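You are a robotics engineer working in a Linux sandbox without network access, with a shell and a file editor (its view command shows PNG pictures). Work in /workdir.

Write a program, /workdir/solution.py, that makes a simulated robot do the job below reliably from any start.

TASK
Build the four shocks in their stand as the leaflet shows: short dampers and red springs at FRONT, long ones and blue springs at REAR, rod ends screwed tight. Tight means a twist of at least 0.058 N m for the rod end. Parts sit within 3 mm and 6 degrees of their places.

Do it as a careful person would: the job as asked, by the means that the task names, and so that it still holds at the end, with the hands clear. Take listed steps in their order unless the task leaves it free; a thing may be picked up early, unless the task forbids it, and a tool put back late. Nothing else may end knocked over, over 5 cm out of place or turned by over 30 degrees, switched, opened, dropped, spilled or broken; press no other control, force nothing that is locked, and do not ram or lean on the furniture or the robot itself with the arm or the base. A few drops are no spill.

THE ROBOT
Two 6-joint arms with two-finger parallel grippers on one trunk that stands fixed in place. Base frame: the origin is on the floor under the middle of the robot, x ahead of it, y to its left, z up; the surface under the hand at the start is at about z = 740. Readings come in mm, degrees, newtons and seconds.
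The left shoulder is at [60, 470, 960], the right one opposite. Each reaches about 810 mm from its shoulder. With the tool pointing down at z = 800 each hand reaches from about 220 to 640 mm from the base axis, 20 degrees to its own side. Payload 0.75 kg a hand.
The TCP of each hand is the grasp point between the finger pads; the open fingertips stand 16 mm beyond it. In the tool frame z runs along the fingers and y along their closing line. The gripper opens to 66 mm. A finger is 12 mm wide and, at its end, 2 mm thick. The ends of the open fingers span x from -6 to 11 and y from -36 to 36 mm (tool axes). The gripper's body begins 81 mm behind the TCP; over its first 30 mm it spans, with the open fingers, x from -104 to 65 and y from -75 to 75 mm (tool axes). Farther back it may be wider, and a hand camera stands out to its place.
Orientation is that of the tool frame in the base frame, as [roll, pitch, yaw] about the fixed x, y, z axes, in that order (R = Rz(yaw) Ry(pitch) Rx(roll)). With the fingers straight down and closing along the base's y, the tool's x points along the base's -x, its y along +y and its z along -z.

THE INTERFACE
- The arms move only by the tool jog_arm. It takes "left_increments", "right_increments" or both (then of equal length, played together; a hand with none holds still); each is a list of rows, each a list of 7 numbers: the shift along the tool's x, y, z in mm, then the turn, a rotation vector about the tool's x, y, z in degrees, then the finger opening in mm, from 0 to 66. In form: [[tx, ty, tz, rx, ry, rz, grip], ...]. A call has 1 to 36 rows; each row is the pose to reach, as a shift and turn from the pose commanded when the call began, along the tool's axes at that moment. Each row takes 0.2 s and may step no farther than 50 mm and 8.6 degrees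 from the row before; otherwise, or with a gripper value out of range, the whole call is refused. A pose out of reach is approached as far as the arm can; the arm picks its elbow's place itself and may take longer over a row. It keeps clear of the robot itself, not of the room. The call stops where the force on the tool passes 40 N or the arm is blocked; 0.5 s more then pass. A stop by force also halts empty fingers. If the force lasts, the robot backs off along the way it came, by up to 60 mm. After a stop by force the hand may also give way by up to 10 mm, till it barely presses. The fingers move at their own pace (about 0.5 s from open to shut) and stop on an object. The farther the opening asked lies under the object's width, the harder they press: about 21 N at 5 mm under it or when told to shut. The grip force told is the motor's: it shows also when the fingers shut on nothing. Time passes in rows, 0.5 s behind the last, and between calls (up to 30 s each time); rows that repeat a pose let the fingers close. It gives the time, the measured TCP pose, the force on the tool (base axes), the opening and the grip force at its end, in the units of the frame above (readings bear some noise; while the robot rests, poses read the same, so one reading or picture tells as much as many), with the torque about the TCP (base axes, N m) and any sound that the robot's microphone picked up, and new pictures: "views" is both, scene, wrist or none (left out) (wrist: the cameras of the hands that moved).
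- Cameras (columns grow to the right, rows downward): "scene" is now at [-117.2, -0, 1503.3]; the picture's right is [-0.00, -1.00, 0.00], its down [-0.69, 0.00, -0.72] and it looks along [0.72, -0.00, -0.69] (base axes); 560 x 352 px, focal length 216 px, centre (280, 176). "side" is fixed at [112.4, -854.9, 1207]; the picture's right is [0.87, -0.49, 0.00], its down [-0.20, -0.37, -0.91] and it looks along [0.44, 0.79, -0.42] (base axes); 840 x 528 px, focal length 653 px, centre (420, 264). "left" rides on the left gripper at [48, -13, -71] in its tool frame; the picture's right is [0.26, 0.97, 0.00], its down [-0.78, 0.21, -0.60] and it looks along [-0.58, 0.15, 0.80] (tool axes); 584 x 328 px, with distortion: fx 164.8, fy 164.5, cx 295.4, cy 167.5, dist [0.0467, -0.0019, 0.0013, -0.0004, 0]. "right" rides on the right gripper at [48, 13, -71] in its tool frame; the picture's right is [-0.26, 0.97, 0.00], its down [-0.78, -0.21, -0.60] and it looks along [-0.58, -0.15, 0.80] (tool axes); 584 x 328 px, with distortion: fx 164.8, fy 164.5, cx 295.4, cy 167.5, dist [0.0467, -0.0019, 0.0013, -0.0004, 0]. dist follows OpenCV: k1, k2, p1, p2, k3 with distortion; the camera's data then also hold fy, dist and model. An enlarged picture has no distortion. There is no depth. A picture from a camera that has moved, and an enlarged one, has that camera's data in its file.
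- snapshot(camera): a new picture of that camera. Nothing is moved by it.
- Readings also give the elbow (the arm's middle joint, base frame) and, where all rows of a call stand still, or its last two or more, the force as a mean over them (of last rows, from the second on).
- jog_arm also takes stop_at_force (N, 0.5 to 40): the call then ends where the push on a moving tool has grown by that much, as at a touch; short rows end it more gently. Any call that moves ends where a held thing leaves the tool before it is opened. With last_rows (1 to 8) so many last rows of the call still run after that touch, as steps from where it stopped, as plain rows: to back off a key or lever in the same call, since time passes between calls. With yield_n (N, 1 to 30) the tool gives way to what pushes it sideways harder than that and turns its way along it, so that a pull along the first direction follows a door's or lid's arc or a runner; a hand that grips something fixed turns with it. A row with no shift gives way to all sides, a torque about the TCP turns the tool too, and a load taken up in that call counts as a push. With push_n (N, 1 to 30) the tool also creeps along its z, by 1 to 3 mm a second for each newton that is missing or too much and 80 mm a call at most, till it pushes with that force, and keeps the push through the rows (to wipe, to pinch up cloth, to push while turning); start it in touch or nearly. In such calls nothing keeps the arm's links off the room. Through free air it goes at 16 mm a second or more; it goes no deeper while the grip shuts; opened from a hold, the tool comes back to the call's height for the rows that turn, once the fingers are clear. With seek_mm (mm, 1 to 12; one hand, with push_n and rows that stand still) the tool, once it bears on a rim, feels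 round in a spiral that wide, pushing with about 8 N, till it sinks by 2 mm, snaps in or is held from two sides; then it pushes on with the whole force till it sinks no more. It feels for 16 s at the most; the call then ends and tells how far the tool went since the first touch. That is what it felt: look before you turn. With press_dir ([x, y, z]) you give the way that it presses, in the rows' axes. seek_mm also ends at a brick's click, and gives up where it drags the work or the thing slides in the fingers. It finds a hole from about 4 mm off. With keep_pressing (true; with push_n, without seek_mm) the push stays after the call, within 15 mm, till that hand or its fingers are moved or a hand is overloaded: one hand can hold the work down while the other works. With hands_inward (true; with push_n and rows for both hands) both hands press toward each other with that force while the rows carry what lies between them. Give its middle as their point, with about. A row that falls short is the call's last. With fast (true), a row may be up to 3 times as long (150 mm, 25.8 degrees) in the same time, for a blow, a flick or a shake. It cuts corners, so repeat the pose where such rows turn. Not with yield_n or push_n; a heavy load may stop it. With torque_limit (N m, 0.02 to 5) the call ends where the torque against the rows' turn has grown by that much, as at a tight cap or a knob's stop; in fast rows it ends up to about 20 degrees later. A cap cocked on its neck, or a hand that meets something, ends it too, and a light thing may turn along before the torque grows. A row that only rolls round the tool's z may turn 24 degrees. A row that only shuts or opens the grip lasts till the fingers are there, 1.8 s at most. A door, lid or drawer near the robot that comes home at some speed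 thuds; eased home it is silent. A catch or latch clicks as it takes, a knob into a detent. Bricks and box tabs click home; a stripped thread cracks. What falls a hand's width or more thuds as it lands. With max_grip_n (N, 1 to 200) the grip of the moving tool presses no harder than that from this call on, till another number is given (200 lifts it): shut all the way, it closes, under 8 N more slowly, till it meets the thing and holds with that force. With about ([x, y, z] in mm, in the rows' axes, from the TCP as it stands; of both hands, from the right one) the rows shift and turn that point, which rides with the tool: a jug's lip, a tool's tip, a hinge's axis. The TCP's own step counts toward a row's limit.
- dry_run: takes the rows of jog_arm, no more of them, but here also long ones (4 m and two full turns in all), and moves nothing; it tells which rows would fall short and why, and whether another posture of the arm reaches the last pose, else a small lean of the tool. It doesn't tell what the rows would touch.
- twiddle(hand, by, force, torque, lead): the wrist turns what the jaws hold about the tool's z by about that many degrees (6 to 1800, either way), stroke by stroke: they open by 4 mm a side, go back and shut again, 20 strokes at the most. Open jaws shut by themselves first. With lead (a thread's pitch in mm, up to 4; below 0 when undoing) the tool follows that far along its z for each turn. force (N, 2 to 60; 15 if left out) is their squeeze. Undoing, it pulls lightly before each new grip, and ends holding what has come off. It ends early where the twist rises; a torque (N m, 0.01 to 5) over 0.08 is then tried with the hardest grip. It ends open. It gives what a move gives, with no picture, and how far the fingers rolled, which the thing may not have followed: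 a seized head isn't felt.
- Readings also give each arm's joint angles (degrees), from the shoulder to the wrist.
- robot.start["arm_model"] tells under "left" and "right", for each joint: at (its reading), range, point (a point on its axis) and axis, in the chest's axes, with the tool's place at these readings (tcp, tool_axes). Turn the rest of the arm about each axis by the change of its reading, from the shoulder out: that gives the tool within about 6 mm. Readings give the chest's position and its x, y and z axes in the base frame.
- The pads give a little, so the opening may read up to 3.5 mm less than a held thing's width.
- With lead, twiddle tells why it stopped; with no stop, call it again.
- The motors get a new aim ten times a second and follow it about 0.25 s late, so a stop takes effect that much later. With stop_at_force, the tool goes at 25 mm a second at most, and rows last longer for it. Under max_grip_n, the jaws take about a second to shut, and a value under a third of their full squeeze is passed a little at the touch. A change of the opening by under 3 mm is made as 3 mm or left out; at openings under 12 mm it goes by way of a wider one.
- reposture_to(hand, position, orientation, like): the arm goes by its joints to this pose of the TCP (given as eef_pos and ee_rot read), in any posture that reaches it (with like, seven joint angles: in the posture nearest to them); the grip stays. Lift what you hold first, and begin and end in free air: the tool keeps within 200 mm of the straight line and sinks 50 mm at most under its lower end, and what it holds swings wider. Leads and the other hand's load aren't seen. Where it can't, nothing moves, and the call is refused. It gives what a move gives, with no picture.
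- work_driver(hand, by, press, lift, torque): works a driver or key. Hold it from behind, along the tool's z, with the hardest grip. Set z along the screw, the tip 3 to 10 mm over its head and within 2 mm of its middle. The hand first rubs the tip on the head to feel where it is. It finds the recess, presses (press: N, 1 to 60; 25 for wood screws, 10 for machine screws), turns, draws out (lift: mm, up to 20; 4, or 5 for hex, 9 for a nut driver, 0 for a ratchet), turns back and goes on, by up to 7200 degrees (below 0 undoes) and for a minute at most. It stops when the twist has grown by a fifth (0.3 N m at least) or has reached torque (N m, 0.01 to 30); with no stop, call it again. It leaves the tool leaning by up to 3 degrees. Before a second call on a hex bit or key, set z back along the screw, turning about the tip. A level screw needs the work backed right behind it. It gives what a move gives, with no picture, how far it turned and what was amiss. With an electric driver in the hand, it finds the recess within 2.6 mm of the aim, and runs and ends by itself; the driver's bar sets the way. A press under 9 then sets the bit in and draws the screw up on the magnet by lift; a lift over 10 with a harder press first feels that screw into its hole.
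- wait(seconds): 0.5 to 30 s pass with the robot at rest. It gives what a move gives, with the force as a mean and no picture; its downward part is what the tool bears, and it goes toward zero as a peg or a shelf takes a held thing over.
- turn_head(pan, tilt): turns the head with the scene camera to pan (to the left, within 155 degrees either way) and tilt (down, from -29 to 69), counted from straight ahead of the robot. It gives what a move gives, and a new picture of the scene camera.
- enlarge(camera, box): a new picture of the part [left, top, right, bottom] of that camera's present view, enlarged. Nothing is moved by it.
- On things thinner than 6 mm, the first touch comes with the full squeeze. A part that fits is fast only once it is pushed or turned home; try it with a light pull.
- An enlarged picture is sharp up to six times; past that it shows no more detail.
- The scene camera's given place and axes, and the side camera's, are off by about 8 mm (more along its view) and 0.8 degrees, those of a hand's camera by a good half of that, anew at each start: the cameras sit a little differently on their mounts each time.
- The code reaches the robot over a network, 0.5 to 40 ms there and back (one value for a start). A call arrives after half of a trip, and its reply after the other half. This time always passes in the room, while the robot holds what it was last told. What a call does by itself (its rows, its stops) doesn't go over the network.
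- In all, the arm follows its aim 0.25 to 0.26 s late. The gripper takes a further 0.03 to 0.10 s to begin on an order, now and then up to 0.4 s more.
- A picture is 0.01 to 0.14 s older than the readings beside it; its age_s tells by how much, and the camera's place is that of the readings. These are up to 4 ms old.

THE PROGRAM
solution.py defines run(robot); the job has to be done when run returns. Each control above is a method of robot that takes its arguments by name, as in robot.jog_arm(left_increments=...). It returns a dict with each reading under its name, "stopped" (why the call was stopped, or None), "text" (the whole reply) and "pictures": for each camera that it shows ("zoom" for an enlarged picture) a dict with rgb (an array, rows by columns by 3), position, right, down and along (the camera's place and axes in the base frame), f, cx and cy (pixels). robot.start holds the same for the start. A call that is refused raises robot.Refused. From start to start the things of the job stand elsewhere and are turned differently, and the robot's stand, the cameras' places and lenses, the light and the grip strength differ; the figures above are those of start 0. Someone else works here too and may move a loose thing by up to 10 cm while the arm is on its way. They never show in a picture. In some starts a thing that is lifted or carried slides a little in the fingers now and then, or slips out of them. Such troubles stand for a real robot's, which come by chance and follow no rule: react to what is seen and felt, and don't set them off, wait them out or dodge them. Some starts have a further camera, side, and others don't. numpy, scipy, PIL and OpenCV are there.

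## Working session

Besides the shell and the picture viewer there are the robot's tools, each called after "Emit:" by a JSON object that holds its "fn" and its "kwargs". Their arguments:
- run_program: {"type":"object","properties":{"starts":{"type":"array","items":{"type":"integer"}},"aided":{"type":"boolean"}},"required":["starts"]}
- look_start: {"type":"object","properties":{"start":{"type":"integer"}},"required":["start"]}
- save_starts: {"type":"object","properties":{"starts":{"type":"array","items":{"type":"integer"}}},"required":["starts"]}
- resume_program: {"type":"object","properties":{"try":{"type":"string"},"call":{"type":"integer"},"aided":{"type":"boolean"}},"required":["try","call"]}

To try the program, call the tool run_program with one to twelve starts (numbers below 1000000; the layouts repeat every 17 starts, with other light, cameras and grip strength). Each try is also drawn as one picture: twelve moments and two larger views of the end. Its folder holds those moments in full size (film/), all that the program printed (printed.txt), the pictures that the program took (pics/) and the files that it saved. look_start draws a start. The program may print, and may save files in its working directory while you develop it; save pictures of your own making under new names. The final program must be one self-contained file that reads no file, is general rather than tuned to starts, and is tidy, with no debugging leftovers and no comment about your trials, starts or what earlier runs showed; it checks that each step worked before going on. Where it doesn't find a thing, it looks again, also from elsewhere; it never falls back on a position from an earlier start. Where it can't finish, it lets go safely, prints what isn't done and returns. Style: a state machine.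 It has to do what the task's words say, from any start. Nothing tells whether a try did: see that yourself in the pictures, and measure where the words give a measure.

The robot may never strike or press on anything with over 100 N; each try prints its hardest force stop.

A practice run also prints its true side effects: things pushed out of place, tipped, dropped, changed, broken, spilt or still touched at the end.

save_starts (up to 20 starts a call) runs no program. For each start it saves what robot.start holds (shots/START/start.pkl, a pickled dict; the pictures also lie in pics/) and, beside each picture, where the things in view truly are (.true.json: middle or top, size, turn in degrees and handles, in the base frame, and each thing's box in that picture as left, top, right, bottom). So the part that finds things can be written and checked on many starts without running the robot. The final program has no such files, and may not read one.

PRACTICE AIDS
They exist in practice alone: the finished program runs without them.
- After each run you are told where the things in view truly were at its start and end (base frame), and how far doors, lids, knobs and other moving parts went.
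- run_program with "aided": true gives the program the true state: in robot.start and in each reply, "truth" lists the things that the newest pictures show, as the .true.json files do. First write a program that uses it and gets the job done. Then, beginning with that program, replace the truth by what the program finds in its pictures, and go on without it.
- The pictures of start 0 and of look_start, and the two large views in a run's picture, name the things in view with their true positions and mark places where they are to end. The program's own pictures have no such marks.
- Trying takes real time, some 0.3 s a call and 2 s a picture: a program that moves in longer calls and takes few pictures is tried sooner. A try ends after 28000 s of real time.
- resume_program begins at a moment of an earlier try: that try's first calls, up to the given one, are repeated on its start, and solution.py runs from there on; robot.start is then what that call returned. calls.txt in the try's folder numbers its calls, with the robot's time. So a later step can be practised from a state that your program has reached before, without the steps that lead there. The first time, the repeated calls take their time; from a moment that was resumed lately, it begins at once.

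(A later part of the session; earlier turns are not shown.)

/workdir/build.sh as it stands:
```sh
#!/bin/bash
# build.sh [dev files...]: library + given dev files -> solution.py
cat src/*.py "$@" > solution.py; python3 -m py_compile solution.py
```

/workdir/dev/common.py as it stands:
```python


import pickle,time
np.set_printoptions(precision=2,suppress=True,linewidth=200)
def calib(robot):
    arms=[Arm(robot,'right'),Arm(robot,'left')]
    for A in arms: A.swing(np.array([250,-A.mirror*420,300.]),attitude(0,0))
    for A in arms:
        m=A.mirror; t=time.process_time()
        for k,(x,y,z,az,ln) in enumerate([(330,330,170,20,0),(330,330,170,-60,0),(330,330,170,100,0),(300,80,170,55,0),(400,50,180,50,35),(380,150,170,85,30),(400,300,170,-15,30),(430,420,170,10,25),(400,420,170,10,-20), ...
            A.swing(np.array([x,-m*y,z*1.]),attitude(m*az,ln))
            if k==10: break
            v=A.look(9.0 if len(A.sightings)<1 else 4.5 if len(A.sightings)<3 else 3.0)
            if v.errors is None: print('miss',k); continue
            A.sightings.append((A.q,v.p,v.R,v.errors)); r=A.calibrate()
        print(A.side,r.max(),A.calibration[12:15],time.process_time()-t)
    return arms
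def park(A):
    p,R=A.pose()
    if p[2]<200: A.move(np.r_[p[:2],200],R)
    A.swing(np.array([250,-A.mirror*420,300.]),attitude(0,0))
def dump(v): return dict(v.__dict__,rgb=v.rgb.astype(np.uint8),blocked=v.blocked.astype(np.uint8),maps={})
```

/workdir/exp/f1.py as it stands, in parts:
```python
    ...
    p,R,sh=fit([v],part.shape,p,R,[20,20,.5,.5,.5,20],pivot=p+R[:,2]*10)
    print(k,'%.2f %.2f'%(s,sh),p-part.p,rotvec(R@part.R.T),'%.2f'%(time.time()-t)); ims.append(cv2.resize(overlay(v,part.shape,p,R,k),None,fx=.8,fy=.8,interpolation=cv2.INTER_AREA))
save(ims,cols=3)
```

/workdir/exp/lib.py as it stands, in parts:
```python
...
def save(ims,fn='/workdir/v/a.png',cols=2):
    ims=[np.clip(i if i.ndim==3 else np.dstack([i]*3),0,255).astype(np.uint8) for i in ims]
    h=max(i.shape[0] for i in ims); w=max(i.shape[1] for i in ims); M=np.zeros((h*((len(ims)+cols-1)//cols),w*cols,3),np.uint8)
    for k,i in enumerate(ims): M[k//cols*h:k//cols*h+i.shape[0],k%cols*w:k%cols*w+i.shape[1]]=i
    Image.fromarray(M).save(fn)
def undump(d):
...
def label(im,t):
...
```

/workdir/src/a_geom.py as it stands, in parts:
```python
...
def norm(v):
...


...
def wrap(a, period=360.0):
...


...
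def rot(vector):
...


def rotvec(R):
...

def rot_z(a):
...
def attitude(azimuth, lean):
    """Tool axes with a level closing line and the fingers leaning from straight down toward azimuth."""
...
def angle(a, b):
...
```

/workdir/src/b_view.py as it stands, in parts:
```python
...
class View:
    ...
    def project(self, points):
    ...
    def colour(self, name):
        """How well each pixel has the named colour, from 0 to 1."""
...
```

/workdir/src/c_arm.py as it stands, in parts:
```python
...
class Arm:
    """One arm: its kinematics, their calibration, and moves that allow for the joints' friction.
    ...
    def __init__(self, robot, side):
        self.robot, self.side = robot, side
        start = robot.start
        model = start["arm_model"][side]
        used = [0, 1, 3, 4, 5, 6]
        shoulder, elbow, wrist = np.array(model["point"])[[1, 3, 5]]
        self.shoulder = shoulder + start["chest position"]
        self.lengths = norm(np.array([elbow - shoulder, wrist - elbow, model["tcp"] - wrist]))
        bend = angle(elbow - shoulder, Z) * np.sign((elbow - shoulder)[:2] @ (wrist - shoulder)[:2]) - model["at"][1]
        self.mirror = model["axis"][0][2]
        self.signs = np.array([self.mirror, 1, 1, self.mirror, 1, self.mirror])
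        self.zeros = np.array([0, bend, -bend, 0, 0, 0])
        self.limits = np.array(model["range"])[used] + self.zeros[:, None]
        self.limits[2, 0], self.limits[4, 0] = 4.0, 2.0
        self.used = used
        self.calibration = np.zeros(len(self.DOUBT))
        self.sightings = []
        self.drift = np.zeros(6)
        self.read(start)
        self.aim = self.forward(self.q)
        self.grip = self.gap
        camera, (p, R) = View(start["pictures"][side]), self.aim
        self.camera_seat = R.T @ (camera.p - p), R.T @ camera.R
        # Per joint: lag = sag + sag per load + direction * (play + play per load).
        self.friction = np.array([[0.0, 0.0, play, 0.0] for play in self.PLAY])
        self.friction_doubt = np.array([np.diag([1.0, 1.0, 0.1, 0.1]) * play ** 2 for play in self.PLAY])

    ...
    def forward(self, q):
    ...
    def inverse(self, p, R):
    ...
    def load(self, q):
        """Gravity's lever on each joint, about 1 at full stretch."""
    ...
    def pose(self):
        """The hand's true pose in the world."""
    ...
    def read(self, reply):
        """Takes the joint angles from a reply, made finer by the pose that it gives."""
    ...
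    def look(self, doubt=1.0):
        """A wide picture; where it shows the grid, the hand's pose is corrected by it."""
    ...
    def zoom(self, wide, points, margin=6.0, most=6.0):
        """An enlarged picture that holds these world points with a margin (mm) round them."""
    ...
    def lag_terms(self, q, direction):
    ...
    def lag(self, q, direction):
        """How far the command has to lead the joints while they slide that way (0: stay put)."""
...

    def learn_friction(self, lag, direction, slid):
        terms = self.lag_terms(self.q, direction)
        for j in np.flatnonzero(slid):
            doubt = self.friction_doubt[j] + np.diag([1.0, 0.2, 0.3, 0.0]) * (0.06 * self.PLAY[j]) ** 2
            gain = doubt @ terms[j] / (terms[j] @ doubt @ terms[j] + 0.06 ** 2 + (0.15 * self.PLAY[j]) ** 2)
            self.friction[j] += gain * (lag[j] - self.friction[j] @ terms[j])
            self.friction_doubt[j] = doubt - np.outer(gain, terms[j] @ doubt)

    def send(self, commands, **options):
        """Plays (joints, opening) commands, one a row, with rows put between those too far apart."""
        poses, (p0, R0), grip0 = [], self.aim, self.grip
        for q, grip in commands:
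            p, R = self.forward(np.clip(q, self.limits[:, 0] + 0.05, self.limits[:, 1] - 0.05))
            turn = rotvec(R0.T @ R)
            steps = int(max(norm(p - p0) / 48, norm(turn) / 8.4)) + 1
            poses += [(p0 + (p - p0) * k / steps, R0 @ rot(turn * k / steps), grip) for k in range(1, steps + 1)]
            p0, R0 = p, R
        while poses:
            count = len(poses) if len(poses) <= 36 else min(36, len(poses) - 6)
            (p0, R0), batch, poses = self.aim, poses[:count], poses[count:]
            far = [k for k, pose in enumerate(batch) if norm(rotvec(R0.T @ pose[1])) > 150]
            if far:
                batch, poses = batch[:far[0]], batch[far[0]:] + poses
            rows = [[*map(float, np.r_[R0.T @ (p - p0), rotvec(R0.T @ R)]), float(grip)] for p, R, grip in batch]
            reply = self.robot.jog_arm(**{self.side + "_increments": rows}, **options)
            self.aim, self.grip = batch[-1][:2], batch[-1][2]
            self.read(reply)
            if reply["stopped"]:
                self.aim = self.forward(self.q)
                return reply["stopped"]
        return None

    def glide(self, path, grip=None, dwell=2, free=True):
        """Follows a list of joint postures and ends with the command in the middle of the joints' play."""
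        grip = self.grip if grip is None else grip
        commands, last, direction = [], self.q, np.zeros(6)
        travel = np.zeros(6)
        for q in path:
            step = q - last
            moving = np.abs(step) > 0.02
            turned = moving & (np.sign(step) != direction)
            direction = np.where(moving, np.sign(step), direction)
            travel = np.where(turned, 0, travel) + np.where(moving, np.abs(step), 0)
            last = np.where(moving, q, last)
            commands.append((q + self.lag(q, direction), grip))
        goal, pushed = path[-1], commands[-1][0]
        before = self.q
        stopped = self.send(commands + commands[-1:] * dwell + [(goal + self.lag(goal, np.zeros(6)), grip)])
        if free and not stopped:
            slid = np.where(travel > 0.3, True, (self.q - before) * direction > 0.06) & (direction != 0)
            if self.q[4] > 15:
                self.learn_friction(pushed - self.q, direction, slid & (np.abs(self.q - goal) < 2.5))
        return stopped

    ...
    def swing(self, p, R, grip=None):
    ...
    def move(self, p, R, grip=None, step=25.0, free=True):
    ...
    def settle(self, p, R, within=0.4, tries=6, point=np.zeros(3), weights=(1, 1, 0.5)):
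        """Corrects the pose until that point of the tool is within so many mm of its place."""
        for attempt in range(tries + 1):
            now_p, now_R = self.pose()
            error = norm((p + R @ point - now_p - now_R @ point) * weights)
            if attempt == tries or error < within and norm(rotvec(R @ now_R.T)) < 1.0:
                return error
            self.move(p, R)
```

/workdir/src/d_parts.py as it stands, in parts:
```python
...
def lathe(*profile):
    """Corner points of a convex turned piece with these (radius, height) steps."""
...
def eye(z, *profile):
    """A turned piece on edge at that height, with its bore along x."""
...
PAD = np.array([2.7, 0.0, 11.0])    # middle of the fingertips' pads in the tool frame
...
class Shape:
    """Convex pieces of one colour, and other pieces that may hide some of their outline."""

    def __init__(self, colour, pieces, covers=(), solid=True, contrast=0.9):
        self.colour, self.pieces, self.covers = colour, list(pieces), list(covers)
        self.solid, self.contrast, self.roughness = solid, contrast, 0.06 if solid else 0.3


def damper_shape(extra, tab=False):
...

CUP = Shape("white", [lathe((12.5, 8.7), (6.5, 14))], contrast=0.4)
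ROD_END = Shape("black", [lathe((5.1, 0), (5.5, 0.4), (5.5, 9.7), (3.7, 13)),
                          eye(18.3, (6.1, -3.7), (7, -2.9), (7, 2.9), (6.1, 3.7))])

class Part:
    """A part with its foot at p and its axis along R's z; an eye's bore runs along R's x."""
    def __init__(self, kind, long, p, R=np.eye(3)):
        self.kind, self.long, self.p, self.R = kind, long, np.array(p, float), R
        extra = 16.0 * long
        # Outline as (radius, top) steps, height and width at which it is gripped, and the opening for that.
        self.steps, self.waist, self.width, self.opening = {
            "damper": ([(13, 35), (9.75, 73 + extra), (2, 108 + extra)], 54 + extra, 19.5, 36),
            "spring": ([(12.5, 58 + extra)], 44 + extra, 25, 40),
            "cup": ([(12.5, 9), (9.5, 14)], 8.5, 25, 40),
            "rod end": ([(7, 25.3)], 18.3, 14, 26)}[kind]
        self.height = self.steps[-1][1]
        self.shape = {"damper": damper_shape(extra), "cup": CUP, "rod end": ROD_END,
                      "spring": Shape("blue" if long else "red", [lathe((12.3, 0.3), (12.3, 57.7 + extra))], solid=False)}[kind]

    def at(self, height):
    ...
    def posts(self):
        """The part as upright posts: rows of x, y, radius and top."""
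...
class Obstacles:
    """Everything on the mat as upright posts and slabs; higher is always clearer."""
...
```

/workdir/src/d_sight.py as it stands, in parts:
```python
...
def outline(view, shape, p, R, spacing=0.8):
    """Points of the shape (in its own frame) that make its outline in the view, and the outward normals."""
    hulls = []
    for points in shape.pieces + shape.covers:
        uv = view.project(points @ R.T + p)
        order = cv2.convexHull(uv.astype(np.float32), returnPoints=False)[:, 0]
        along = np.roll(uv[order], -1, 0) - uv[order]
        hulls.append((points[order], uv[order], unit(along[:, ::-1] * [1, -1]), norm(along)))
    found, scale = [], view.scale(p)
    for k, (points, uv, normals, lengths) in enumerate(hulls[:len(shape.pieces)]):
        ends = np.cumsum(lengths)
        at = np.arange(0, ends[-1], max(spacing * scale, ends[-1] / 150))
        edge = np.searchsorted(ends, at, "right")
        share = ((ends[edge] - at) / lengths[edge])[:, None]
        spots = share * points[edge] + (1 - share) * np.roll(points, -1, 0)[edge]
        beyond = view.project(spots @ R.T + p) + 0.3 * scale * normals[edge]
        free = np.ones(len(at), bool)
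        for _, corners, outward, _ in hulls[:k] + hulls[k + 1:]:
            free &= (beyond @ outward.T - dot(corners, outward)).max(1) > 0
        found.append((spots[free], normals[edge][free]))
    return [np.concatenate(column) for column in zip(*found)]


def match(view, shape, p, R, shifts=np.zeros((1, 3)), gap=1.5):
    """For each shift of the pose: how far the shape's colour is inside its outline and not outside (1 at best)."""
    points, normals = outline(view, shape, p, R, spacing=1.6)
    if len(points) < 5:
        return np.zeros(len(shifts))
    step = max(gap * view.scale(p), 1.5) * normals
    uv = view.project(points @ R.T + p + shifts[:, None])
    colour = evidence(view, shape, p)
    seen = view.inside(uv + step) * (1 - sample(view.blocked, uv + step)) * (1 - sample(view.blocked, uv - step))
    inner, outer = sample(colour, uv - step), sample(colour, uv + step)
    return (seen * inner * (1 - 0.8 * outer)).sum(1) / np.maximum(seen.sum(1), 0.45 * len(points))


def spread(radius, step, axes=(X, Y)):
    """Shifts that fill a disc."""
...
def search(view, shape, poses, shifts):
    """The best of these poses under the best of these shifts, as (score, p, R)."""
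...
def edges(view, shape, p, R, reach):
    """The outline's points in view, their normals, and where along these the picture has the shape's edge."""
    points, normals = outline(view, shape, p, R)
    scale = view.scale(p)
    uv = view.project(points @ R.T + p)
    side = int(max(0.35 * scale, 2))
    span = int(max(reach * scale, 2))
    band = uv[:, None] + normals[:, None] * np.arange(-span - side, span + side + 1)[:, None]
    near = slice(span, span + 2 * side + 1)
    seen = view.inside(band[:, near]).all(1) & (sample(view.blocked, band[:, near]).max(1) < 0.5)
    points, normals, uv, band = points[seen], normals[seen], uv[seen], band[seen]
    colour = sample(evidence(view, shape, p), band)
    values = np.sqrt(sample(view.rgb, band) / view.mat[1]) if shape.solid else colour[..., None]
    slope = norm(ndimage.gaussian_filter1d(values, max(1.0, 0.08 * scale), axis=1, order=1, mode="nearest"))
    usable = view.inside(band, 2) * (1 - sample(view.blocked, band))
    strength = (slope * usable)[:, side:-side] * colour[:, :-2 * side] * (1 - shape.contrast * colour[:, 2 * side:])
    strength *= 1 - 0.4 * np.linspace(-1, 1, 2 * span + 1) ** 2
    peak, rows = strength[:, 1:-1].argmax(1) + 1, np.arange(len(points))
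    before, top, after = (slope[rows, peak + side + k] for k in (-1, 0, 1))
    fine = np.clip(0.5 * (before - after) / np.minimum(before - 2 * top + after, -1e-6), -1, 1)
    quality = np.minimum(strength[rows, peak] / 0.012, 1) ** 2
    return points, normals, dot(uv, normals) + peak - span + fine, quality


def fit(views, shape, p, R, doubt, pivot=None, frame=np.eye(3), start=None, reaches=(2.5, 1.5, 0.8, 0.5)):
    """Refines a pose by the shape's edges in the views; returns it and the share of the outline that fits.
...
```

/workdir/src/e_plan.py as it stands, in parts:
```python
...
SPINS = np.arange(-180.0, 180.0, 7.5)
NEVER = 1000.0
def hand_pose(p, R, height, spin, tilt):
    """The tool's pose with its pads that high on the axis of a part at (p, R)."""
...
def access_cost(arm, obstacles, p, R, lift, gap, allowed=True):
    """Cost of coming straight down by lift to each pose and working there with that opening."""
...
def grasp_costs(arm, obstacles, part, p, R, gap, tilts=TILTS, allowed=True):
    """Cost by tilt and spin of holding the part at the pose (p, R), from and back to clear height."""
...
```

View /workdir/v/a.png

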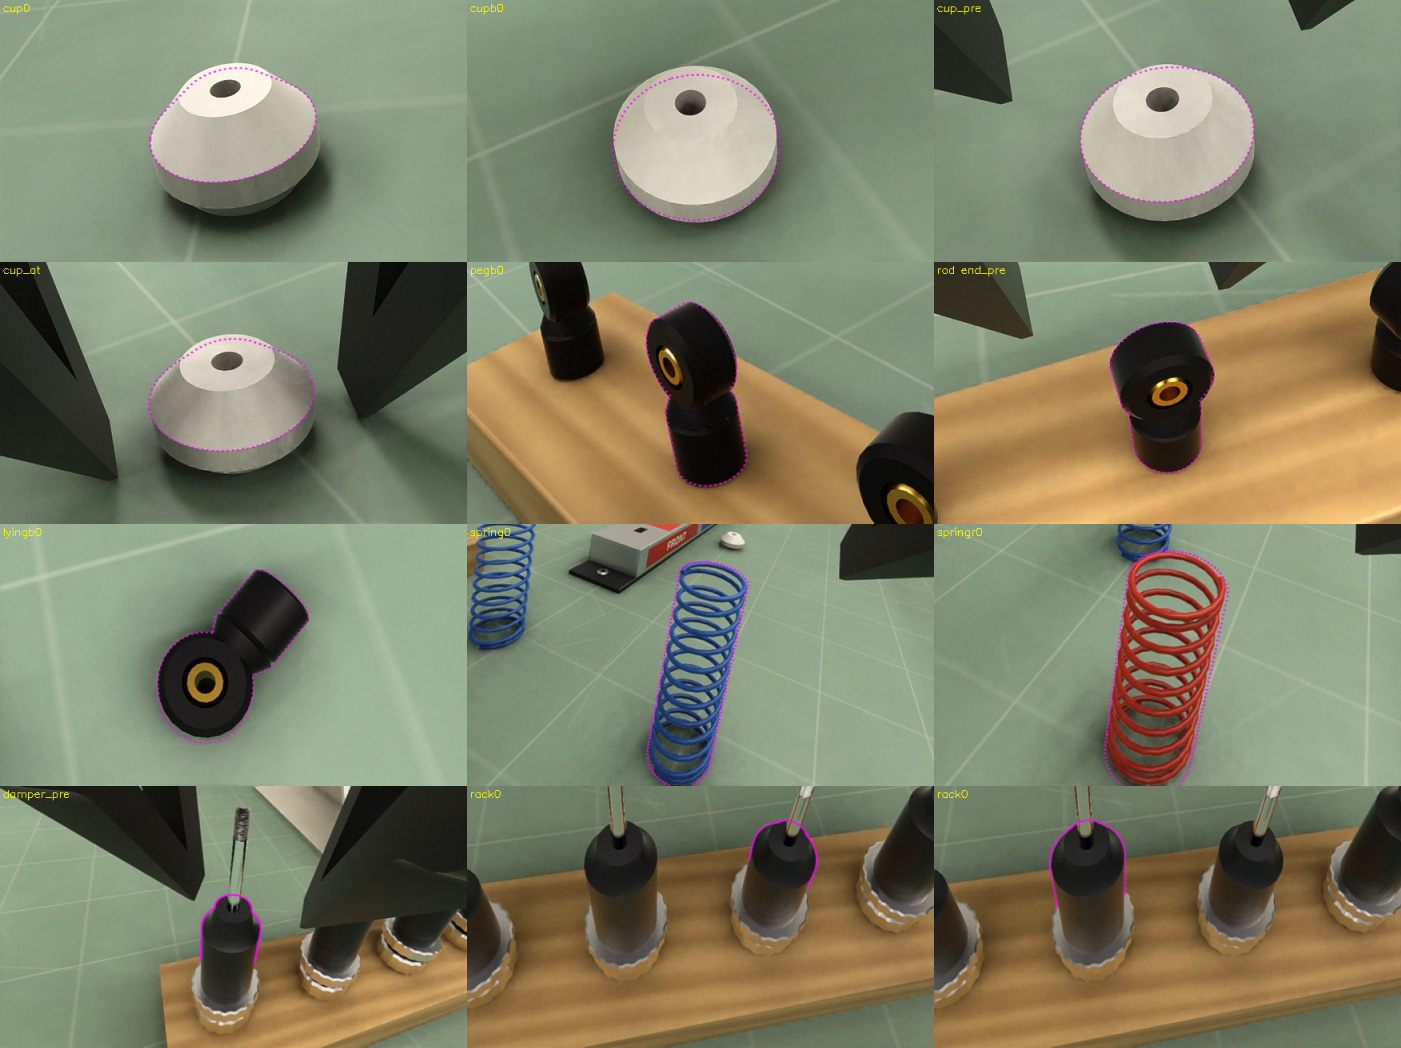

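```bash
cd /workdir && python3 - <<'E'
s=open('src/d_parts.py').read()
s=s.replace('''covers=(), solid=True, contrast=0.9):''','''covers=(), solid=True, creased=False):''').replace("self.solid, self.contrast, self.roughness = solid, contrast,","self.solid, self.creased, self.roughness = solid, creased,")
s=s.replace('CUP = Shape("white", [lathe((12.5, 8.7), (6.5, 14))], contrast=0.4)','CUP = Shape("white", [lathe((12.5, 8.5), (7, 14)), lathe((12.5, 4.5), (12.5, 8.5))], creased=True)')
s=s.replace("eye(18.3,","eye(18,").replace('([(7, 25.3)], 18.3,','([(7, 25)], 18,').replace("lathe((12.3, 0.3), (12.3, 57.7 + extra))","lathe((11.9, 0.3), (11.9, 57.7 + extra))")
s=s.replace('''    """Convex pieces of one colour, and other pieces that may hide some of their outline."""''','''    """Convex pieces of one colour, and covers that may hide some of their outline.

    On a creased shape each piece's outline also shows against the pieces listed after it.
    """''')
open('src/d_parts.py','w').write(s)
s=open('src/d_sight.py').read()
s=s.replace("in hulls[:k] + hulls[k + 1:]:","in hulls[:k] + ([] if shape.creased else hulls[k + 1:]):").replace("(1 - shape.contrast * colour[:, 2 * side:])","(1 - (0.4 if shape.creased else 0.9) * colour[:, 2 * side:])")
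s=s.replace("return (seen * inner * (1 - 0.8 * outer))","return (seen * inner * (1 - (0.5 if shape.creased else 0.8) * outer))")
open('src/d_sight.py','w').write(s)

s=open('src/c_arm.py').read()
a=s.index('    def learn_friction('); b=s.index('    def send(')
s=s[:a]+'''    def jitter(self):
        """Standard error, in each joint, of the aim that the motors get."""
        p, R = self.forward(self.q)
        shaken = [self.inverse(p + 0.3 * e, R) for e in np.eye(3)] + [self.inverse(p, rot(0.17 * e) @ R) for e in np.eye(3)]
        return norm(wrap(np.array(shaken) - self.inverse(p, R)).T)

    def learn_friction(self, lag, direction, slid):
        terms, jitter = self.lag_terms(self.q, direction), self.jitter()
        for j in np.flatnonzero(slid):
            doubt = self.friction_doubt[j] + np.diag([1.0, 0.2, 0.1, 0.0]) * (0.04 * self.PLAY[j]) ** 2
            variance = terms[j] @ doubt @ terms[j] + jitter[j] ** 2 + (0.1 * self.PLAY[j]) ** 2
            surprise = lag[j] - self.friction[j] @ terms[j]
            gain = doubt @ terms[j] / (variance * max(1.0, surprise ** 2 / variance / 4))
            self.friction[j] += gain * surprise
            self.friction_doubt[j] = doubt - np.outer(gain, terms[j] @ doubt)

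'''+s[b:]
s=s.replace("dwell=2, free=True","dwell=3, free=True").replace('''            if self.q[4] > 15:
                self.learn_friction(''','''            self.learn_friction(''')
s=s.replace("np.diag([1.0, 1.0, 0.1, 0.1])","np.diag([0.5, 0.5, 0.06, 0.06])")
s+='''    def squeeze(self, opening):
        """Works the fingers alone; returns the gap that they come to."""
        self.read(self.robot.jog_arm(**{self.side + "_increments": [[0.0] * 6 + [float(opening)]] * 2}))
        self.grip = opening
        return self.gap

    def in_tool(self, view):
        """Puts a view of what this hand holds now into the tool's frame."""
        p, R = self.pose()
        view.p, view.R = R.T @ (view.p - p), R.T @ view.R
        return view


'''
s=s.replace("            self.move(p, R)\n\n\n    def squeeze","            self.move(p, R)\n\n    def squeeze")
open('src/c_arm.py','w').write(s)
E
cat >> dev/common.py <<'E'
import os,sys
FLOG=[]; PICS={}
_lf=Arm.learn_friction
def _lf2(self,lag,direction,slid):
    FLOG.append((self.side,self.q.copy(),lag,direction,slid,self.load(self.q),self.lag(self.q,direction),self.jitter())); _lf(self,lag,direction,slid)
Arm.learn_friction=_lf2
class Count:
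    def __init__(s,robot,n=0): s.r=robot; s.n=n; s.start=robot.start; s.Refused=robot.Refused
    def __getattr__(s,k):
        f=getattr(s.__dict__['r'],k)
        def g(**a):
            s.n+=1; return f(**a)
        return g
def checkpoint(name,obj,robot):
    import io
    class Pk(pickle.Pickler):
        def persistent_id(s,o): return 'robot' if o is robot else o.__name__ if isinstance(o,type) and o.__name__ in globals() and o.__module__==Count.__module__ else None
    with open('ck_%s.pkl'%name,'wb') as f: Pk(f).dump((robot.n,obj))
    print('checkpoint',name,robot.n)
def restore(path,robot):
    class Up(pickle.Unpickler):
        def persistent_load(s,k): return robot if k=='robot' else globals()[k]
    robot.n,obj=Up(open(path,'rb')).load(); return obj
def keep(name,v,shape=None,p=None,R=None):
    PICS['%02d %s'%(len(PICS),name)]=(dump(v),None if shape is None else outline(v,shape,p,R)[0]@R.T+p)
def flush(): pickle.dump((PICS,FLOG),open('log.pkl','wb'))
E
cat >> exp/lib.py <<'E'
def show(run,sel=None,cols=4,sc=0.7,fn='/workdir/v/a.png',gain=1.0):
    PICS=pickle.load(open(glob.glob('/workdir/runs/%s*/log.pkl'%run)[0],'rb'))[0]; ims=[]
    for i,(k,(d,pts)) in enumerate(PICS.items()):
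        if sel is not None and not any(s==i or isinstance(s,str) and s in k for s in sel): continue
        v=undump(d); I=np.clip(255*(v.rgb/255)**gain+v.blocked[...,None]*[0,0,30],0,255).astype(np.uint8).copy()
        if pts is not None:
            for u in v.project(pts): cv2.circle(I,tuple(np.clip(u*16,-1e6,1e6).astype(int).tolist()),12,(255,0,255),-1,cv2.LINE_AA,4)
        ims.append(label(cv2.resize(I[::-1,::-1] if I.shape[1]==584 else I,None,fx=sc,fy=sc,interpolation=cv2.INTER_AREA),k))
    save(ims,fn,cols)
E
cat > sh.py <<'E'
import sys
exec(open('/workdir/exp/lib.py').read())
a=sys.argv[1:]; kw=dict(x.split('=') for x in a if '=' in x); a=[x for x in a if '=' not in x]
sel=[]
for x in a[1:]:
    if x[0].isdigit(): r=[int(t) for t in x.split('-')]; sel+=list(range(r[0],r[-1]+1))
    else: sel.append(x)
show(a[0],sel or None,int(kw.get('c',4)),float(kw.get('s',.7)),gain=float(kw.get('g',1)))
E
cat > dev/ops.py <<'E'
class Lab:
    def __init__(s,robot):
        s.robot=robot; s.Rr,s.L=calib(robot)
        parts=[Part('damper',l,[x,y,7.3],rot_z(0)) for l,x,y,a in [(0,596,191,-100),(0,597,287,-93),(1,596,239,-86),(1,595,143,-79)]]
        parts+=[Part('spring',l,[x,y,0]) for l,x,y in [(0,484,225),(0,359,242),(1,400,164),(1,509,155)]]
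        parts+=[Part('cup',0,[x,y,0]) for x,y in [(481,-481),(553,-74),(305,-265),(447,-57)]]
        parts+=[Part('rod end',0,[x,y,13.5],rot_z(a+90)) for x,y,a in [(545,-289,-97),(549,-331,-87),(553,-372,-77)]]
        s.parts=parts
        s.slabs=[(np.array([506.8,-49]),0,(23,121),22,0),(np.array([596,215]),0,(20,100),22,0),(np.array([549,-351]),5,(18,90),14,0),(np.array([740,0]),0,(50,200),300,0.3)]
        s.slots=[np.array([506.8,-49+d,7.3]) for d in (86.25,28.75,-28.75,-86.25)]
    def obst(s,ex): return Obstacles([r for p in s.parts if p is not ex for r in p.posts()],s.slabs)
    def other(s,A): return s.L if A is s.Rr else s.Rr
    def sight(s,A,part,radius=10,doubt=(20,20,.4,.5,.5,20),name='sight'):
        w=A.look(); z=A.zoom(w,[part.at(0),part.at(part.height)] if part.kind!='damper' else [part.at(35),part.at(part.height)],radius+10)
        sc,p,R=search(z,part.shape,[(part.p,part.R)],spread(radius,1.0)); p,R,sh=fit([z],part.shape,p,R,doubt)
        print(name,part.kind,'%.2f %.2f'%(sc,sh),p-part.p,rotvec(R@part.R.T)); keep(name,z,part.shape,p,R); part.p,part.R=p,R
    def pick(s,A,part,tilt,allowed=True):
        c=grasp_costs(A,s.obst(part),part,part.p,part.R,part.opening,np.array([tilt],float),allowed)[0]; spin=SPINS[c.argmin()]
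        p,R=hand_pose(part.p,part.R,part.waist,spin,tilt); print('pick',part.kind,'%.1f'%c.min(),spin,tilt)
        A.swing(p+(145-part.p[2])*Z,R,part.opening); A.move(p+(part.height-part.waist+15)*Z,R); s.sight(A,part)
        p=part.at(part.waist)-R@PAD; e=A.settle(p,R,1.0,4); hp,hR=A.pose(); part.seat=hR.T@(part.p-hp),hR.T@part.R
        print('err %.2f'%e,'gap',A.squeeze(0)); A.move(hp+(145-part.p[2])*Z,hR)
    def held(s,A,part,observe=(),yaws=(0,)):
        w=A.look(); hp,hR=A.pose(); f,ax=hp+hR@part.seat[0],hR@part.seat[1]
        shape=damper_shape(16*part.long,True) if part.kind=='damper' else part.shape
        views=[A.in_tool(A.zoom(w,[f+ax[:,2]*(10 if part.kind=='damper' else 0),f+ax[:,2]*min(part.height,part.waist+20)],13))]
        if len(observe):
            B=s.other(A); spot=np.array([370,A.mirror*-20,115.]); R=attitude(B.mirror*85,45)
            B.swing(spot+5*Z-R@[10,0,75],R); wb=B.look()
            for az in observe:
                ax=rot_z(az); hR=attitude(az,angle(part.seat[1][:,2],-Z)); A.swing(spot-hR@part.seat[0],hR); A.look(); hp,hR=A.pose(); f,ax=hp+hR@part.seat[0],hR@part.seat[1]
                views.append(A.in_tool(B.zoom(wb,[f,f+ax[:,2]*min(part.height,part.waist+5)],8)))
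            park(B)
        p0,R0=part.seat; best=None
        for yaw in yaws:
            r=fit(views,shape,p0,R0@rot_z(yaw),[2,.5,2,1.5,4,1.5] if part.kind!='damper' else [2,.5,2,8,5,8],pivot=PAD)
            if best is None or r[2]>best[2]: best=r
        p,R,sh=best; print('held',part.kind,'%.2f'%sh,R0.T@(p-p0),rotvec(R0.T@R)); part.seat=p,R
        for v in views: keep('held',v,shape,p,R)
    def pose_for(s,part,foot,R):
        hR=R@part.seat[1].T; return foot-hR@part.seat[0],hR
    def place_R(s,A,part,foot,yaws):
        Rs=rot_z(np.array(yaws,float))@part.seat[1].T; ps=foot-Rs@part.seat[0]
        c=access_cost(A,s.obst(part),ps,Rs,max(145-foot[2],20),part.opening); print('place cost %.1f'%c.min(),'yaw',yaws[c.argmin()]); return rot_z(yaws[c.argmin()])
    def put(s,A,part,foot,R,hover,press=3,within=.5,name='put'):
        p,hR=s.pose_for(part,foot,R); A.swing(p+max(145-foot[2],hover)*Z,hR); A.move(p+(hover+8)*Z,hR); w=A.look()
        e=A.settle(p+hover*Z,hR,within,8,part.seat[0],(1,1,.3)); keep(name+' hover',A.zoom(w,[foot,foot+(part.waist+hover)*Z],15))
        st=A.move(p-press*Z,hR,step=3,free=False); hp,hR2=A.pose(); print('put',part.kind,'hover err %.2f'%e,'end',hp+hR2@part.seat[0]-foot,st)
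        keep(name+' down',A.zoom(w,[foot,foot+part.waist*Z],15)); part.p,part.R=foot.copy(),R; return w
    def release(s,A,part):
        A.squeeze(part.opening); p,R=A.pose(); A.move(p+(part.height-part.waist+25)*Z,R)
E
cat > dev/t5.py <<'E'
def run(robot):
    robot=Count(robot); s=Lab(robot); L,Rr=s.L,s.Rr; checkpoint('cal',s,robot)
    try:
        d=s.parts[0]; s.pick(L,d,20,np.abs(SPINS+37.5)<8); s.held(L,d,(-20,-65),(-14,-7,0,7,14))
        s.put(L,d,s.slots[1],s.place_R(L,d,s.slots[1],[0,180]),18); s.release(L,d); s.sight(L,d,4,(.5,.5,2,3,3,.1),'seated')
        p,R=L.pose(); L.move(np.r_[p[:2],200],R); checkpoint('damper',s,robot)
        sp=s.parts[4]; s.pick(L,sp,25); s.held(L,sp); foot=s.slots[1]+35*Z
        s.put(L,sp,foot,s.place_R(L,sp,foot,SPINS),42,0,1); s.release(L,sp); s.sight(L,sp,4,(1,1,3,3,3,.1),'seated'); park(L); checkpoint('spring',s,robot)
        c=s.parts[11]; s.pick(Rr,c,25); s.held(Rr,c); foot=s.slots[1]+88.5*Z
        s.put(Rr,c,foot,s.place_R(Rr,c,foot,SPINS),23,1,1); s.release(Rr,c); s.sight(Rr,c,4,(2,2,2,3,3,.1),'seated')
        p,R=Rr.pose(); Rr.move(np.r_[p[:2],200],R); checkpoint('cup',s,robot)
    finally: flush()
E
./build.sh dev/common.py dev/ops.py dev/t5.py
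```

```text
(no output)
```

Emit:
{"fn": "run_program", "kwargs": {"starts": [0]}}

```text
start 0: the program ran to its end; ended at 314 s after 158 calls; force stops 1, the hardest at 40 N; side effects: none; picture: runs/011_start0/film.png
truly, at the start (base frame, mm): short damper middle [596.0, 191.0, 801.0], turned -100.0 degrees; red spring middle [484.0, 225.0, 769.0], turned -122.0 degrees; spring cup middle [481.0, -481.0, 747.0], turned -16.0 degrees; short damper middle [597.0, 287.0, 801.0], turned -93.0 degrees; red spring middle [359.0, 242.0, 769.0], turned -51.0 degrees; spring cup middle [553.0, -74.0, 747.0], turned 103.0 degrees; long damper middle [596.0, 239.0, 809.0], turned -86.0 degrees; blue spring middle [400.0, 164.0, 777.0], turned 67.0 degrees; spring cup middle [305.0, -265.0, 747.0], turned -77.0 degrees; long damper middle [595.0, 143.0, 809.0], turned -79.0 degrees; blue spring middle [509.0, 155.0, 777.0], turned 105.0 degrees; spring cup middle [447.0, -57.0, 747.0], turned -5.0 degrees; rod end middle [545.0, -289.0, 766.0], turned -97.0 degrees; rod end middle [549.0, -331.0, 766.0], turned -87.0 degrees; rod end middle [553.0, -372.0, 766.0], turned -77.0 degrees; rod end middle [579.0, -476.0, 745.0], turned -148.0 degrees
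truly, at the end (base frame, mm): short damper middle [596.0, 191.0, 801.0], turned -100.0 degrees; red spring middle [444.0, 133.0, 753.0], turned -32.0 degrees; spring cup middle [481.0, -481.0, 747.0], turned -16.0 degrees; short damper middle [597.0, 287.0, 801.0], turned -93.0 degrees; red spring middle [359.0, 242.0, 769.0], turned -51.0 degrees; spring cup middle [554.0, -79.0, 747.0], turned 103.0 degrees; long damper middle [596.0, 239.0, 809.0], turned -86.0 degrees; blue spring middle [400.0, 164.0, 777.0], turned 67.0 degrees; spring cup middle [305.0, -265.0, 747.0], turned -77.0 degrees; long damper middle [595.0, 143.0, 809.0], turned -79.0 degrees; blue spring middle [529.0, 188.0, 753.0], turned 150.0 degrees; spring cup middle [664.0, -35.0, 750.0], turned 171.0 degrees; rod end middle [545.0, -289.0, 766.0], turned -97.0 degrees; rod end middle [549.0, -331.0, 766.0], turned -87.0 degrees; rod end middle [553.0, -372.0, 766.0], turned -77.0 degrees; rod end middle [579.0, -476.0, 745.0], turned -148.0 degrees
right 1.3620927900813498 [-1.75  1.34  1.36] 2.9207486100000004
left 1.0936685155700616 [-2.35  1.13  1.17] 2.8913413570000004
checkpoint cal 46
pick damper 1000.0 -180.0 20
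sight damper 0.00 0.00 [  0. -10.   0.] [0. 0. 0.]
err 85.00 gap 0.0
held damper 0.05 [-1.27 -0.71 -0.89] [ 0.5   0.32 -1.2 ]
place cost 1000.2 yaw 0
put damper hover err 591.35 end [ -9.23 152.14 -54.26] None
seated damper 0.00 0.00 [ 0. -4.  0.] [0. 0. 0.]
checkpoint damper 94
pick spring 0.2 97.5 25
sight spring 0.00 0.00 [  0. -10.   0.] [0. 0. 0.]
err 9.62 gap 23.7
held spring 0.05 [-0.15  0.29  0.96] [-0.21  0.07 -0.03]
place cost 1000.0 yaw 37.5
put spring hover err 166.82 end [-96.39 118.88  -5.27] None
seated spring 0.00 0.00 [ 0. -4.  0.] [0. 0. 0.]
checkpoint spring 131
pick cup 0.3 22.5 25
sight cup 0.53 0.98 [-0.41  0.18 -0.13] [ 0.06 -0.06  1.65]
err 1.23 gap 23.9
held cup 0.32 [-0.31 -0.84  1.25] [-0.18 -0.28  0.03]
place cost 0.5 yaw 60.0
put cup hover err 0.59 end [0.68 0.61 2.75] None
seated cup 0.29 0.13 [-3.52 -0.73 -1.75] [-2.92  0.9  -0.  ]
checkpoint cup 158
```

```bash
cd /workdir && cat >> exp/lib.py <<'E'
class FakeRobot:
    def __init__(s,n=0): s.start=pickle.load(open('/workdir/shots/%d/start.pkl'%n,'rb')); s.Refused=Exception
def table(c,tilts,lo=-90,hi=90):
    m=(SPINS>=lo)&(SPINS<=hi); print('   ',' '.join('%3d'%x for x in SPINS[m]))
    for t,r in zip(tilts,c): print('%3d'%t,' '.join('  .' if x>=NEVER else '%3d'%x for x in r[m]))
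E
cat > /tmp/a.py <<'E'
exec(open('/workdir/exp/lib.py').read())
r=FakeRobot(); calib=lambda r:(Arm(r,'right'),Arm(r,'left'))
exec(open('dev/ops.py').read()); s=Lab(r); T=np.arange(0,51,10.)
for d in (s.parts[0],s.parts[3]):
  for g in (36,30):
    table(grasp_costs(s.L,s.obst(d),d,d.p,d.R,g,T),T,-75,45)
table(grasp_costs(s.L,s.obst(d),d,s.slots[1],d.R,30,T),T,-90,15)
FL=pickle.load(open('runs/011_start0/log.pkl','rb'))[1]
for side in ('right','left'):
  F=[f for f in FL[:40] if f[0]==side][:12]
  for j in range(6): print(side,j,' '.join('%s%.2f(%.1f)'%('+' if f[3][j]>0 else '-',f[2][j]*f[3][j],f[5][j]) for f in F if f[4][j]))
E
python3 /tmp/a.py
```

```text
    -75 -67 -60 -52 -45 -37 -30 -22 -15  -7   0   7  15  22  30  37  45
  0   .   .   .   .   .   .   .   .   .   .   .   .   .   .   .   .   .
 10   .   .   .   .   .   .   .   .   .   .   .   .   .   .   .   .   .
 20   6   7   .   .   .   .   .   .   .   .   5   .   .   .   .   .   .
 30   .   .   .   .   .   .   .   .   .   8   .   8   .   .   .   .   .
 40   .   .   .   .   .   .   .   .   .  10   5   .   .   .   .   .   .
 50   .   .   .   .   .   .   .   .   .   9   .   .   .   .   .   .   .
    -75 -67 -60 -52 -45 -37 -30 -22 -15  -7   0   7  15  22  30  37  45
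  0   .   .   .   .   .   .   .   .   .   .   .   .   .   .   .   .   .
 10   .   .   .   .   .   .   .   .   .   .   .   .   .   .   .   .   .
 20   6   .   .   8   .   .   .   .   .   7   1   8   .   .   .   .   .
 30   .   .   .   .   .   .   .   .   8   8   8   7   9   .   .   .   .
 40   .   .   .   .   .   .   .   .  15   7   5   .   .   .   .   .   .
 50   .   .   .   .   .   .   .   .   .   6   .   .   .   .   .   .   .
    -75 -67 -60 -52 -45 -37 -30 -22 -15  -7   0   7  15  22  30  37  45
  0   .   .   .   .   .   .   .   .   .   .   .   .   .   .   .   .   .
 10   .   .   .   .   .   .   .   .   .   .   .   .   .   .   .   .   .
 20   .   .  13   4   3   .   6   4   7   4   .   .   .   .   .   .   .
 30   .  10   6   0   7   .   6   .   0   0   0   0   1   6   .   .   .
 40   .   .   9   8  12   .   .   6   1   0   0   0   0   0   4   .   .
 50   .   .   6   .   .   .   .   .   .   .   .  10   0   0   0   .   .
    -75 -67 -60 -52 -45 -37 -30 -22 -15  -7   0   7  15  22  30  37  45
  0   .   .   .   .   .   .   .   .   .   .   .   .   .   .   .   .   .
 10   .   .   .   .   .   .   .   .   .   .   .   .   .   .   .   .   .
 20   .   .   8   3   8   9   2   2   3   4   .   .   .   .   .   .   .
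 30   .   .   2   0   .   7   4   4   0   0   0   0   1   6   .   .   .
 40   .   .   3   8   .   .  16   4   1   0   0   0   0   0   4   .   .
 50   .   .   2   .   .   .   .   .   .   .   .  10   0   0   0   .   .
    -90 -82 -75 -67 -60 -52 -45 -37 -30 -22 -15  -7   0   7  15
  0   .   .   .   .   .   .   .   .   .   .   .   .   .   .   .
 10   .   .   .   .   .   .   .   .   .   .   .   .   .   .   .
 20   .   .   .   .   .   .   .   .   .   .   .   .   .   .   .
 30   .   .   .   3   1   1   1   1   2   6   .   .   .   .   .
 40   3   0   0   0   0   1   1   0   0   0   0   1   .   .   .
 50   0   0   0   2   .   .   .   .   3   0   0   0   0   .   .
right 0 --0.61(0.0) +0.42(0.0) --0.29(0.0) --0.10(0.0) +-0.03(0.0) -0.30(0.0) --0.03(0.0) +0.27(0.0) --0.09(0.0) +0.46(0.0) +0.04(0.0) --0.51(0.0)
right 1 -0.20(0.3) +0.90(0.5) +0.81(0.5) -0.90(0.5) +0.71(0.8) -1.69(0.8) -1.29(0.7) -1.05(0.6) -1.14(0.6) +0.84(0.6) +0.55(0.9) -0.23(0.3)
right 2 +-0.35(0.9) -0.39(0.7) -0.29(0.7) +0.26(0.7) -0.22(0.8) +0.38(0.9) +0.33(0.8) +0.25(0.8) +0.01(0.8) -0.54(0.7) -0.19(0.9) +-0.19(0.9)
right 3 +-0.53(-0.0) -0.94(-0.0) +-0.56(-0.0) +-0.50(-0.0) --0.00(-0.0) -0.31(-0.0) +-0.40(-0.4) -0.56(0.3) +-1.38(-0.0) -1.03(-0.0) +-0.35(-0.0) -0.92(-0.0)
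right 4 --0.03(0.0) +0.15(-0.0) -0.02(-0.0) +-0.01(-0.0) -0.30(0.6) +0.02(0.1) --0.23(0.1) -0.03(0.4) +0.11(-0.4) -0.39(0.3) +0.42(0.0)
right 5 --0.45(0.0) --0.36(0.0) +0.59(0.0) --0.43(0.0) +-0.07(0.0) -0.14(0.0) --0.60(0.0) +0.27(0.0) --1.12(0.0) +0.92(0.0) +0.12(0.0) +0.90(0.0)
left 0 +-0.86(0.0) -0.44(0.0) -0.15(0.0) +-0.08(0.0) -0.23(0.0) +0.03(0.0) +0.29(0.0) -0.09(0.0) +0.42(0.0) -0.33(0.0) -0.19(0.0) +-0.71(0.0)
left 1 -0.87(0.3) +0.98(0.5) -0.85(0.5) +0.59(0.5) +0.36(0.8) -1.77(0.8) -1.40(0.7) -1.28(0.6) -1.50(0.6) +0.66(0.6) +0.44(0.9) -0.12(0.3)
left 2 +0.70(0.9) +0.21(0.7) -0.43(0.7) -0.21(0.7) -0.07(0.8) +0.58(0.9) +0.64(0.8) +0.41(0.8) +0.37(0.8) -0.77(0.7) -0.10(0.9) +-0.05(0.9)
left 3 +0.63(0.0) +0.60(-0.0) +0.43(-0.0) +0.11(-0.0) -0.15(0.3) +0.52(-0.3) --0.75(0.0) +0.82(-0.0) --0.17(-0.0) +0.93(-0.0)
left 4 -0.22(0.0) -0.39(-0.0) +0.22(-0.0) --0.24(0.0) +0.14(-0.0) -0.45(0.6) +0.05(0.2) -0.25(0.1) -0.30(0.4) +0.46(-0.3) -0.61(0.3) +0.40(0.0)
left 5 +-0.65(0.0) +-0.40(0.0) -0.35(0.0) +-0.03(0.0) -0.17(0.0) +0.30(0.0) +0.33(0.0) -0.14(0.0) +-0.43(0.0) -0.74(0.0) -0.19(0.0) -1.04(0.0)
```

```bash
cd /workdir
python3 - <<'E'
s=open('/workdir/src/c_arm.py').read()
s=s.replace('''    def glide(self, path''','''    def anchor(self, q):
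        """Goes to a posture by an absolute command, after which the aim is known exactly."""
        p, R = self.forward(q)
        joints = np.zeros(7)
        joints[self.used] = (q - self.zeros) * self.signs
        self.read(self.robot.reposture_to(hand=self.side, position=p.tolist(), like=joints.tolist(),
                                          orientation=Rotation.from_matrix(R).as_euler("xyz", degrees=True).tolist()))
        self.aim = p, R

    def glide(self, path''')
open('/workdir/src/c_arm.py','w').write(s)
s=open('/workdir/src/d_parts.py').read()
s=s.replace("54 + extra, 19.5, 36)","54 + extra, 19.5, 30)").replace("44 + extra, 25, 40)","44 + extra, 25, 36)").replace("8.5, 25, 40)","8.5, 25, 36)")
open('/workdir/src/d_parts.py','w').write(s)
s=open('/workdir/dev/common.py').read()
s=s.replace("for A in arms: A.swing(np.array([250,-A.mirror*420,300.]),attitude(0,0))","for A in arms: A.anchor(A.joints(np.array([300,-A.mirror*330,280.]),attitude(0,0)))")
open('/workdir/dev/common.py','w').write(s)
s=open('/workdir/dev/ops.py').read()
s=s.replace("print('pick',part.kind,'%.1f'%c.min(),spin,tilt)","print('pick',part.kind,'%.1f'%c.min(),spin,tilt); assert c.min()<NEVER").replace("return rot_z(yaws[c.argmin()])","assert c.min()<NEVER; return rot_z(yaws[c.argmin()])")
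open('/workdir/dev/ops.py','w').write(s)
s=open('/workdir/dev/t5.py').read()
s=s.replace("d=s.parts[0]; s.pick(L,d,20,np.abs(SPINS+37.5)<8); s.held(L,d,(-20,-65)","d=s.parts[1]; s.pick(L,d,40,np.abs(SPINS+35)<22); s.held(L,d,(-5,-50)").replace("s.pick(L,sp,25)","s.pick(L,sp,35)").replace("s.pick(Rr,c,25)","s.pick(Rr,c,30)")
open('/workdir/dev/t5.py','w').write(s)
E
./build.sh dev/common.py dev/ops.py dev/t5.py
```

```text
(no output)
```

Emit:
{"fn": "run_program", "kwargs": {"starts": [0]}}

```text
start 0: the program ran to its end; ended at 236 s after 132 calls; force stops 0; side effects: none; picture: runs/012_start0/film.png
truly, at the start (base frame, mm): short damper middle [596.0, 191.0, 801.0], turned -100.0 degrees; red spring middle [484.0, 225.0, 769.0], turned -122.0 degrees; spring cup middle [481.0, -481.0, 747.0], turned -16.0 degrees; short damper middle [597.0, 287.0, 801.0], turned -93.0 degrees; red spring middle [359.0, 242.0, 769.0], turned -51.0 degrees; spring cup middle [553.0, -74.0, 747.0], turned 103.0 degrees; long damper middle [596.0, 239.0, 809.0], turned -86.0 degrees; blue spring middle [400.0, 164.0, 777.0], turned 67.0 degrees; spring cup middle [305.0, -265.0, 747.0], turned -77.0 degrees; long damper middle [595.0, 143.0, 809.0], turned -79.0 degrees; blue spring middle [509.0, 155.0, 777.0], turned 105.0 degrees; spring cup middle [447.0, -57.0, 747.0], turned -5.0 degrees; rod end middle [545.0, -289.0, 766.0], turned -97.0 degrees; rod end middle [549.0, -331.0, 766.0], turned -87.0 degrees; rod end middle [553.0, -372.0, 766.0], turned -77.0 degrees; rod end middle [579.0, -476.0, 745.0], turned -148.0 degrees
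truly, at the end (base frame, mm): short damper middle [596.0, 191.0, 801.0], turned -100.0 degrees; red spring middle [495.0, 9.0, 778.0], turned 19.0 degrees; spring cup middle [481.0, -481.0, 747.0], turned -16.0 degrees; short damper middle [338.0, 254.0, 751.0], turned 158.0 degrees; red spring middle [364.0, 241.0, 769.0], turned -51.0 degrees; spring cup middle [553.0, -74.0, 747.0], turned 103.0 degrees; long damper middle [596.0, 239.0, 809.0], turned -86.0 degrees; blue spring middle [400.0, 164.0, 777.0], turned 67.0 degrees; spring cup middle [305.0, -265.0, 747.0], turned -77.0 degrees; long damper middle [595.0, 143.0, 809.0], turned -79.0 degrees; blue spring middle [509.0, 155.0, 777.0], turned 105.0 degrees; spring cup middle [438.0, -62.0, 747.0], turned 141.0 degrees; rod end middle [545.0, -289.0, 766.0], turned -97.0 degrees; rod end middle [549.0, -331.0, 766.0], turned -87.0 degrees; rod end middle [553.0, -372.0, 766.0], turned -77.0 degrees; rod end middle [579.0, -476.0, 745.0], turned -148.0 degrees
right 1.317669703404039 [-1.31  1.37  1.6 ] 2.884563699
left 1.0764236126163125 [-2.36  1.06  0.91] 2.702507921
checkpoint cal 46
pick damper 0.6 -52.5 40
sight damper 0.87 0.89 [ 0.48 -0.6  -0.02] [ 0.12 -0.1  19.15]
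err 0.96 gap 18.2
held damper 0.65 [0.15 0.71 0.67] [ -0.12  -0.17 -22.14]
place cost 2.1 yaw 0
put damper hover err 0.56 end [ 5.58 -6.93 18.85] None
seated damper 0.06 0.06 [ 0.    4.03 -0.27] [-1.43  0.01 -0.  ]
checkpoint damper 85
pick spring 0.3 -150.0 35
sight spring 0.95 0.95 [ 0.55 -0.45 -0.26] [-0.34  0.22  0.55]
err 0.71 gap 23.9
held spring 1.00 [-3.3  -1.74 -0.12] [-1.89  2.57  0.24]
place cost 1.2 yaw 82.5
put spring hover err 0.55 end [-1.48  1.23 -3.73] None
seated spring 0.12 0.12 [-2.34  3.51 -2.91] [ 0.07 -0.57 -0.  ]
checkpoint spring 108
pick cup 0.4 -30.0 30
sight cup 0.52 0.84 [-0.4  0.9 -0.2] [-0.1  -0.12 -3.64]
err 0.41 gap 23.9
held cup 0.52 [ 0.04 -0.04  0.83] [-0.75 -0.52  0.06]
place cost 4.7 yaw 112.5
put cup hover err 0.39 end [ 0.56 -0.66 -1.31] None
seated cup 0.26 0.07 [-0.12 -2.46 -0.87] [-0.18 -2.06  0.  ]
checkpoint cup 132
```

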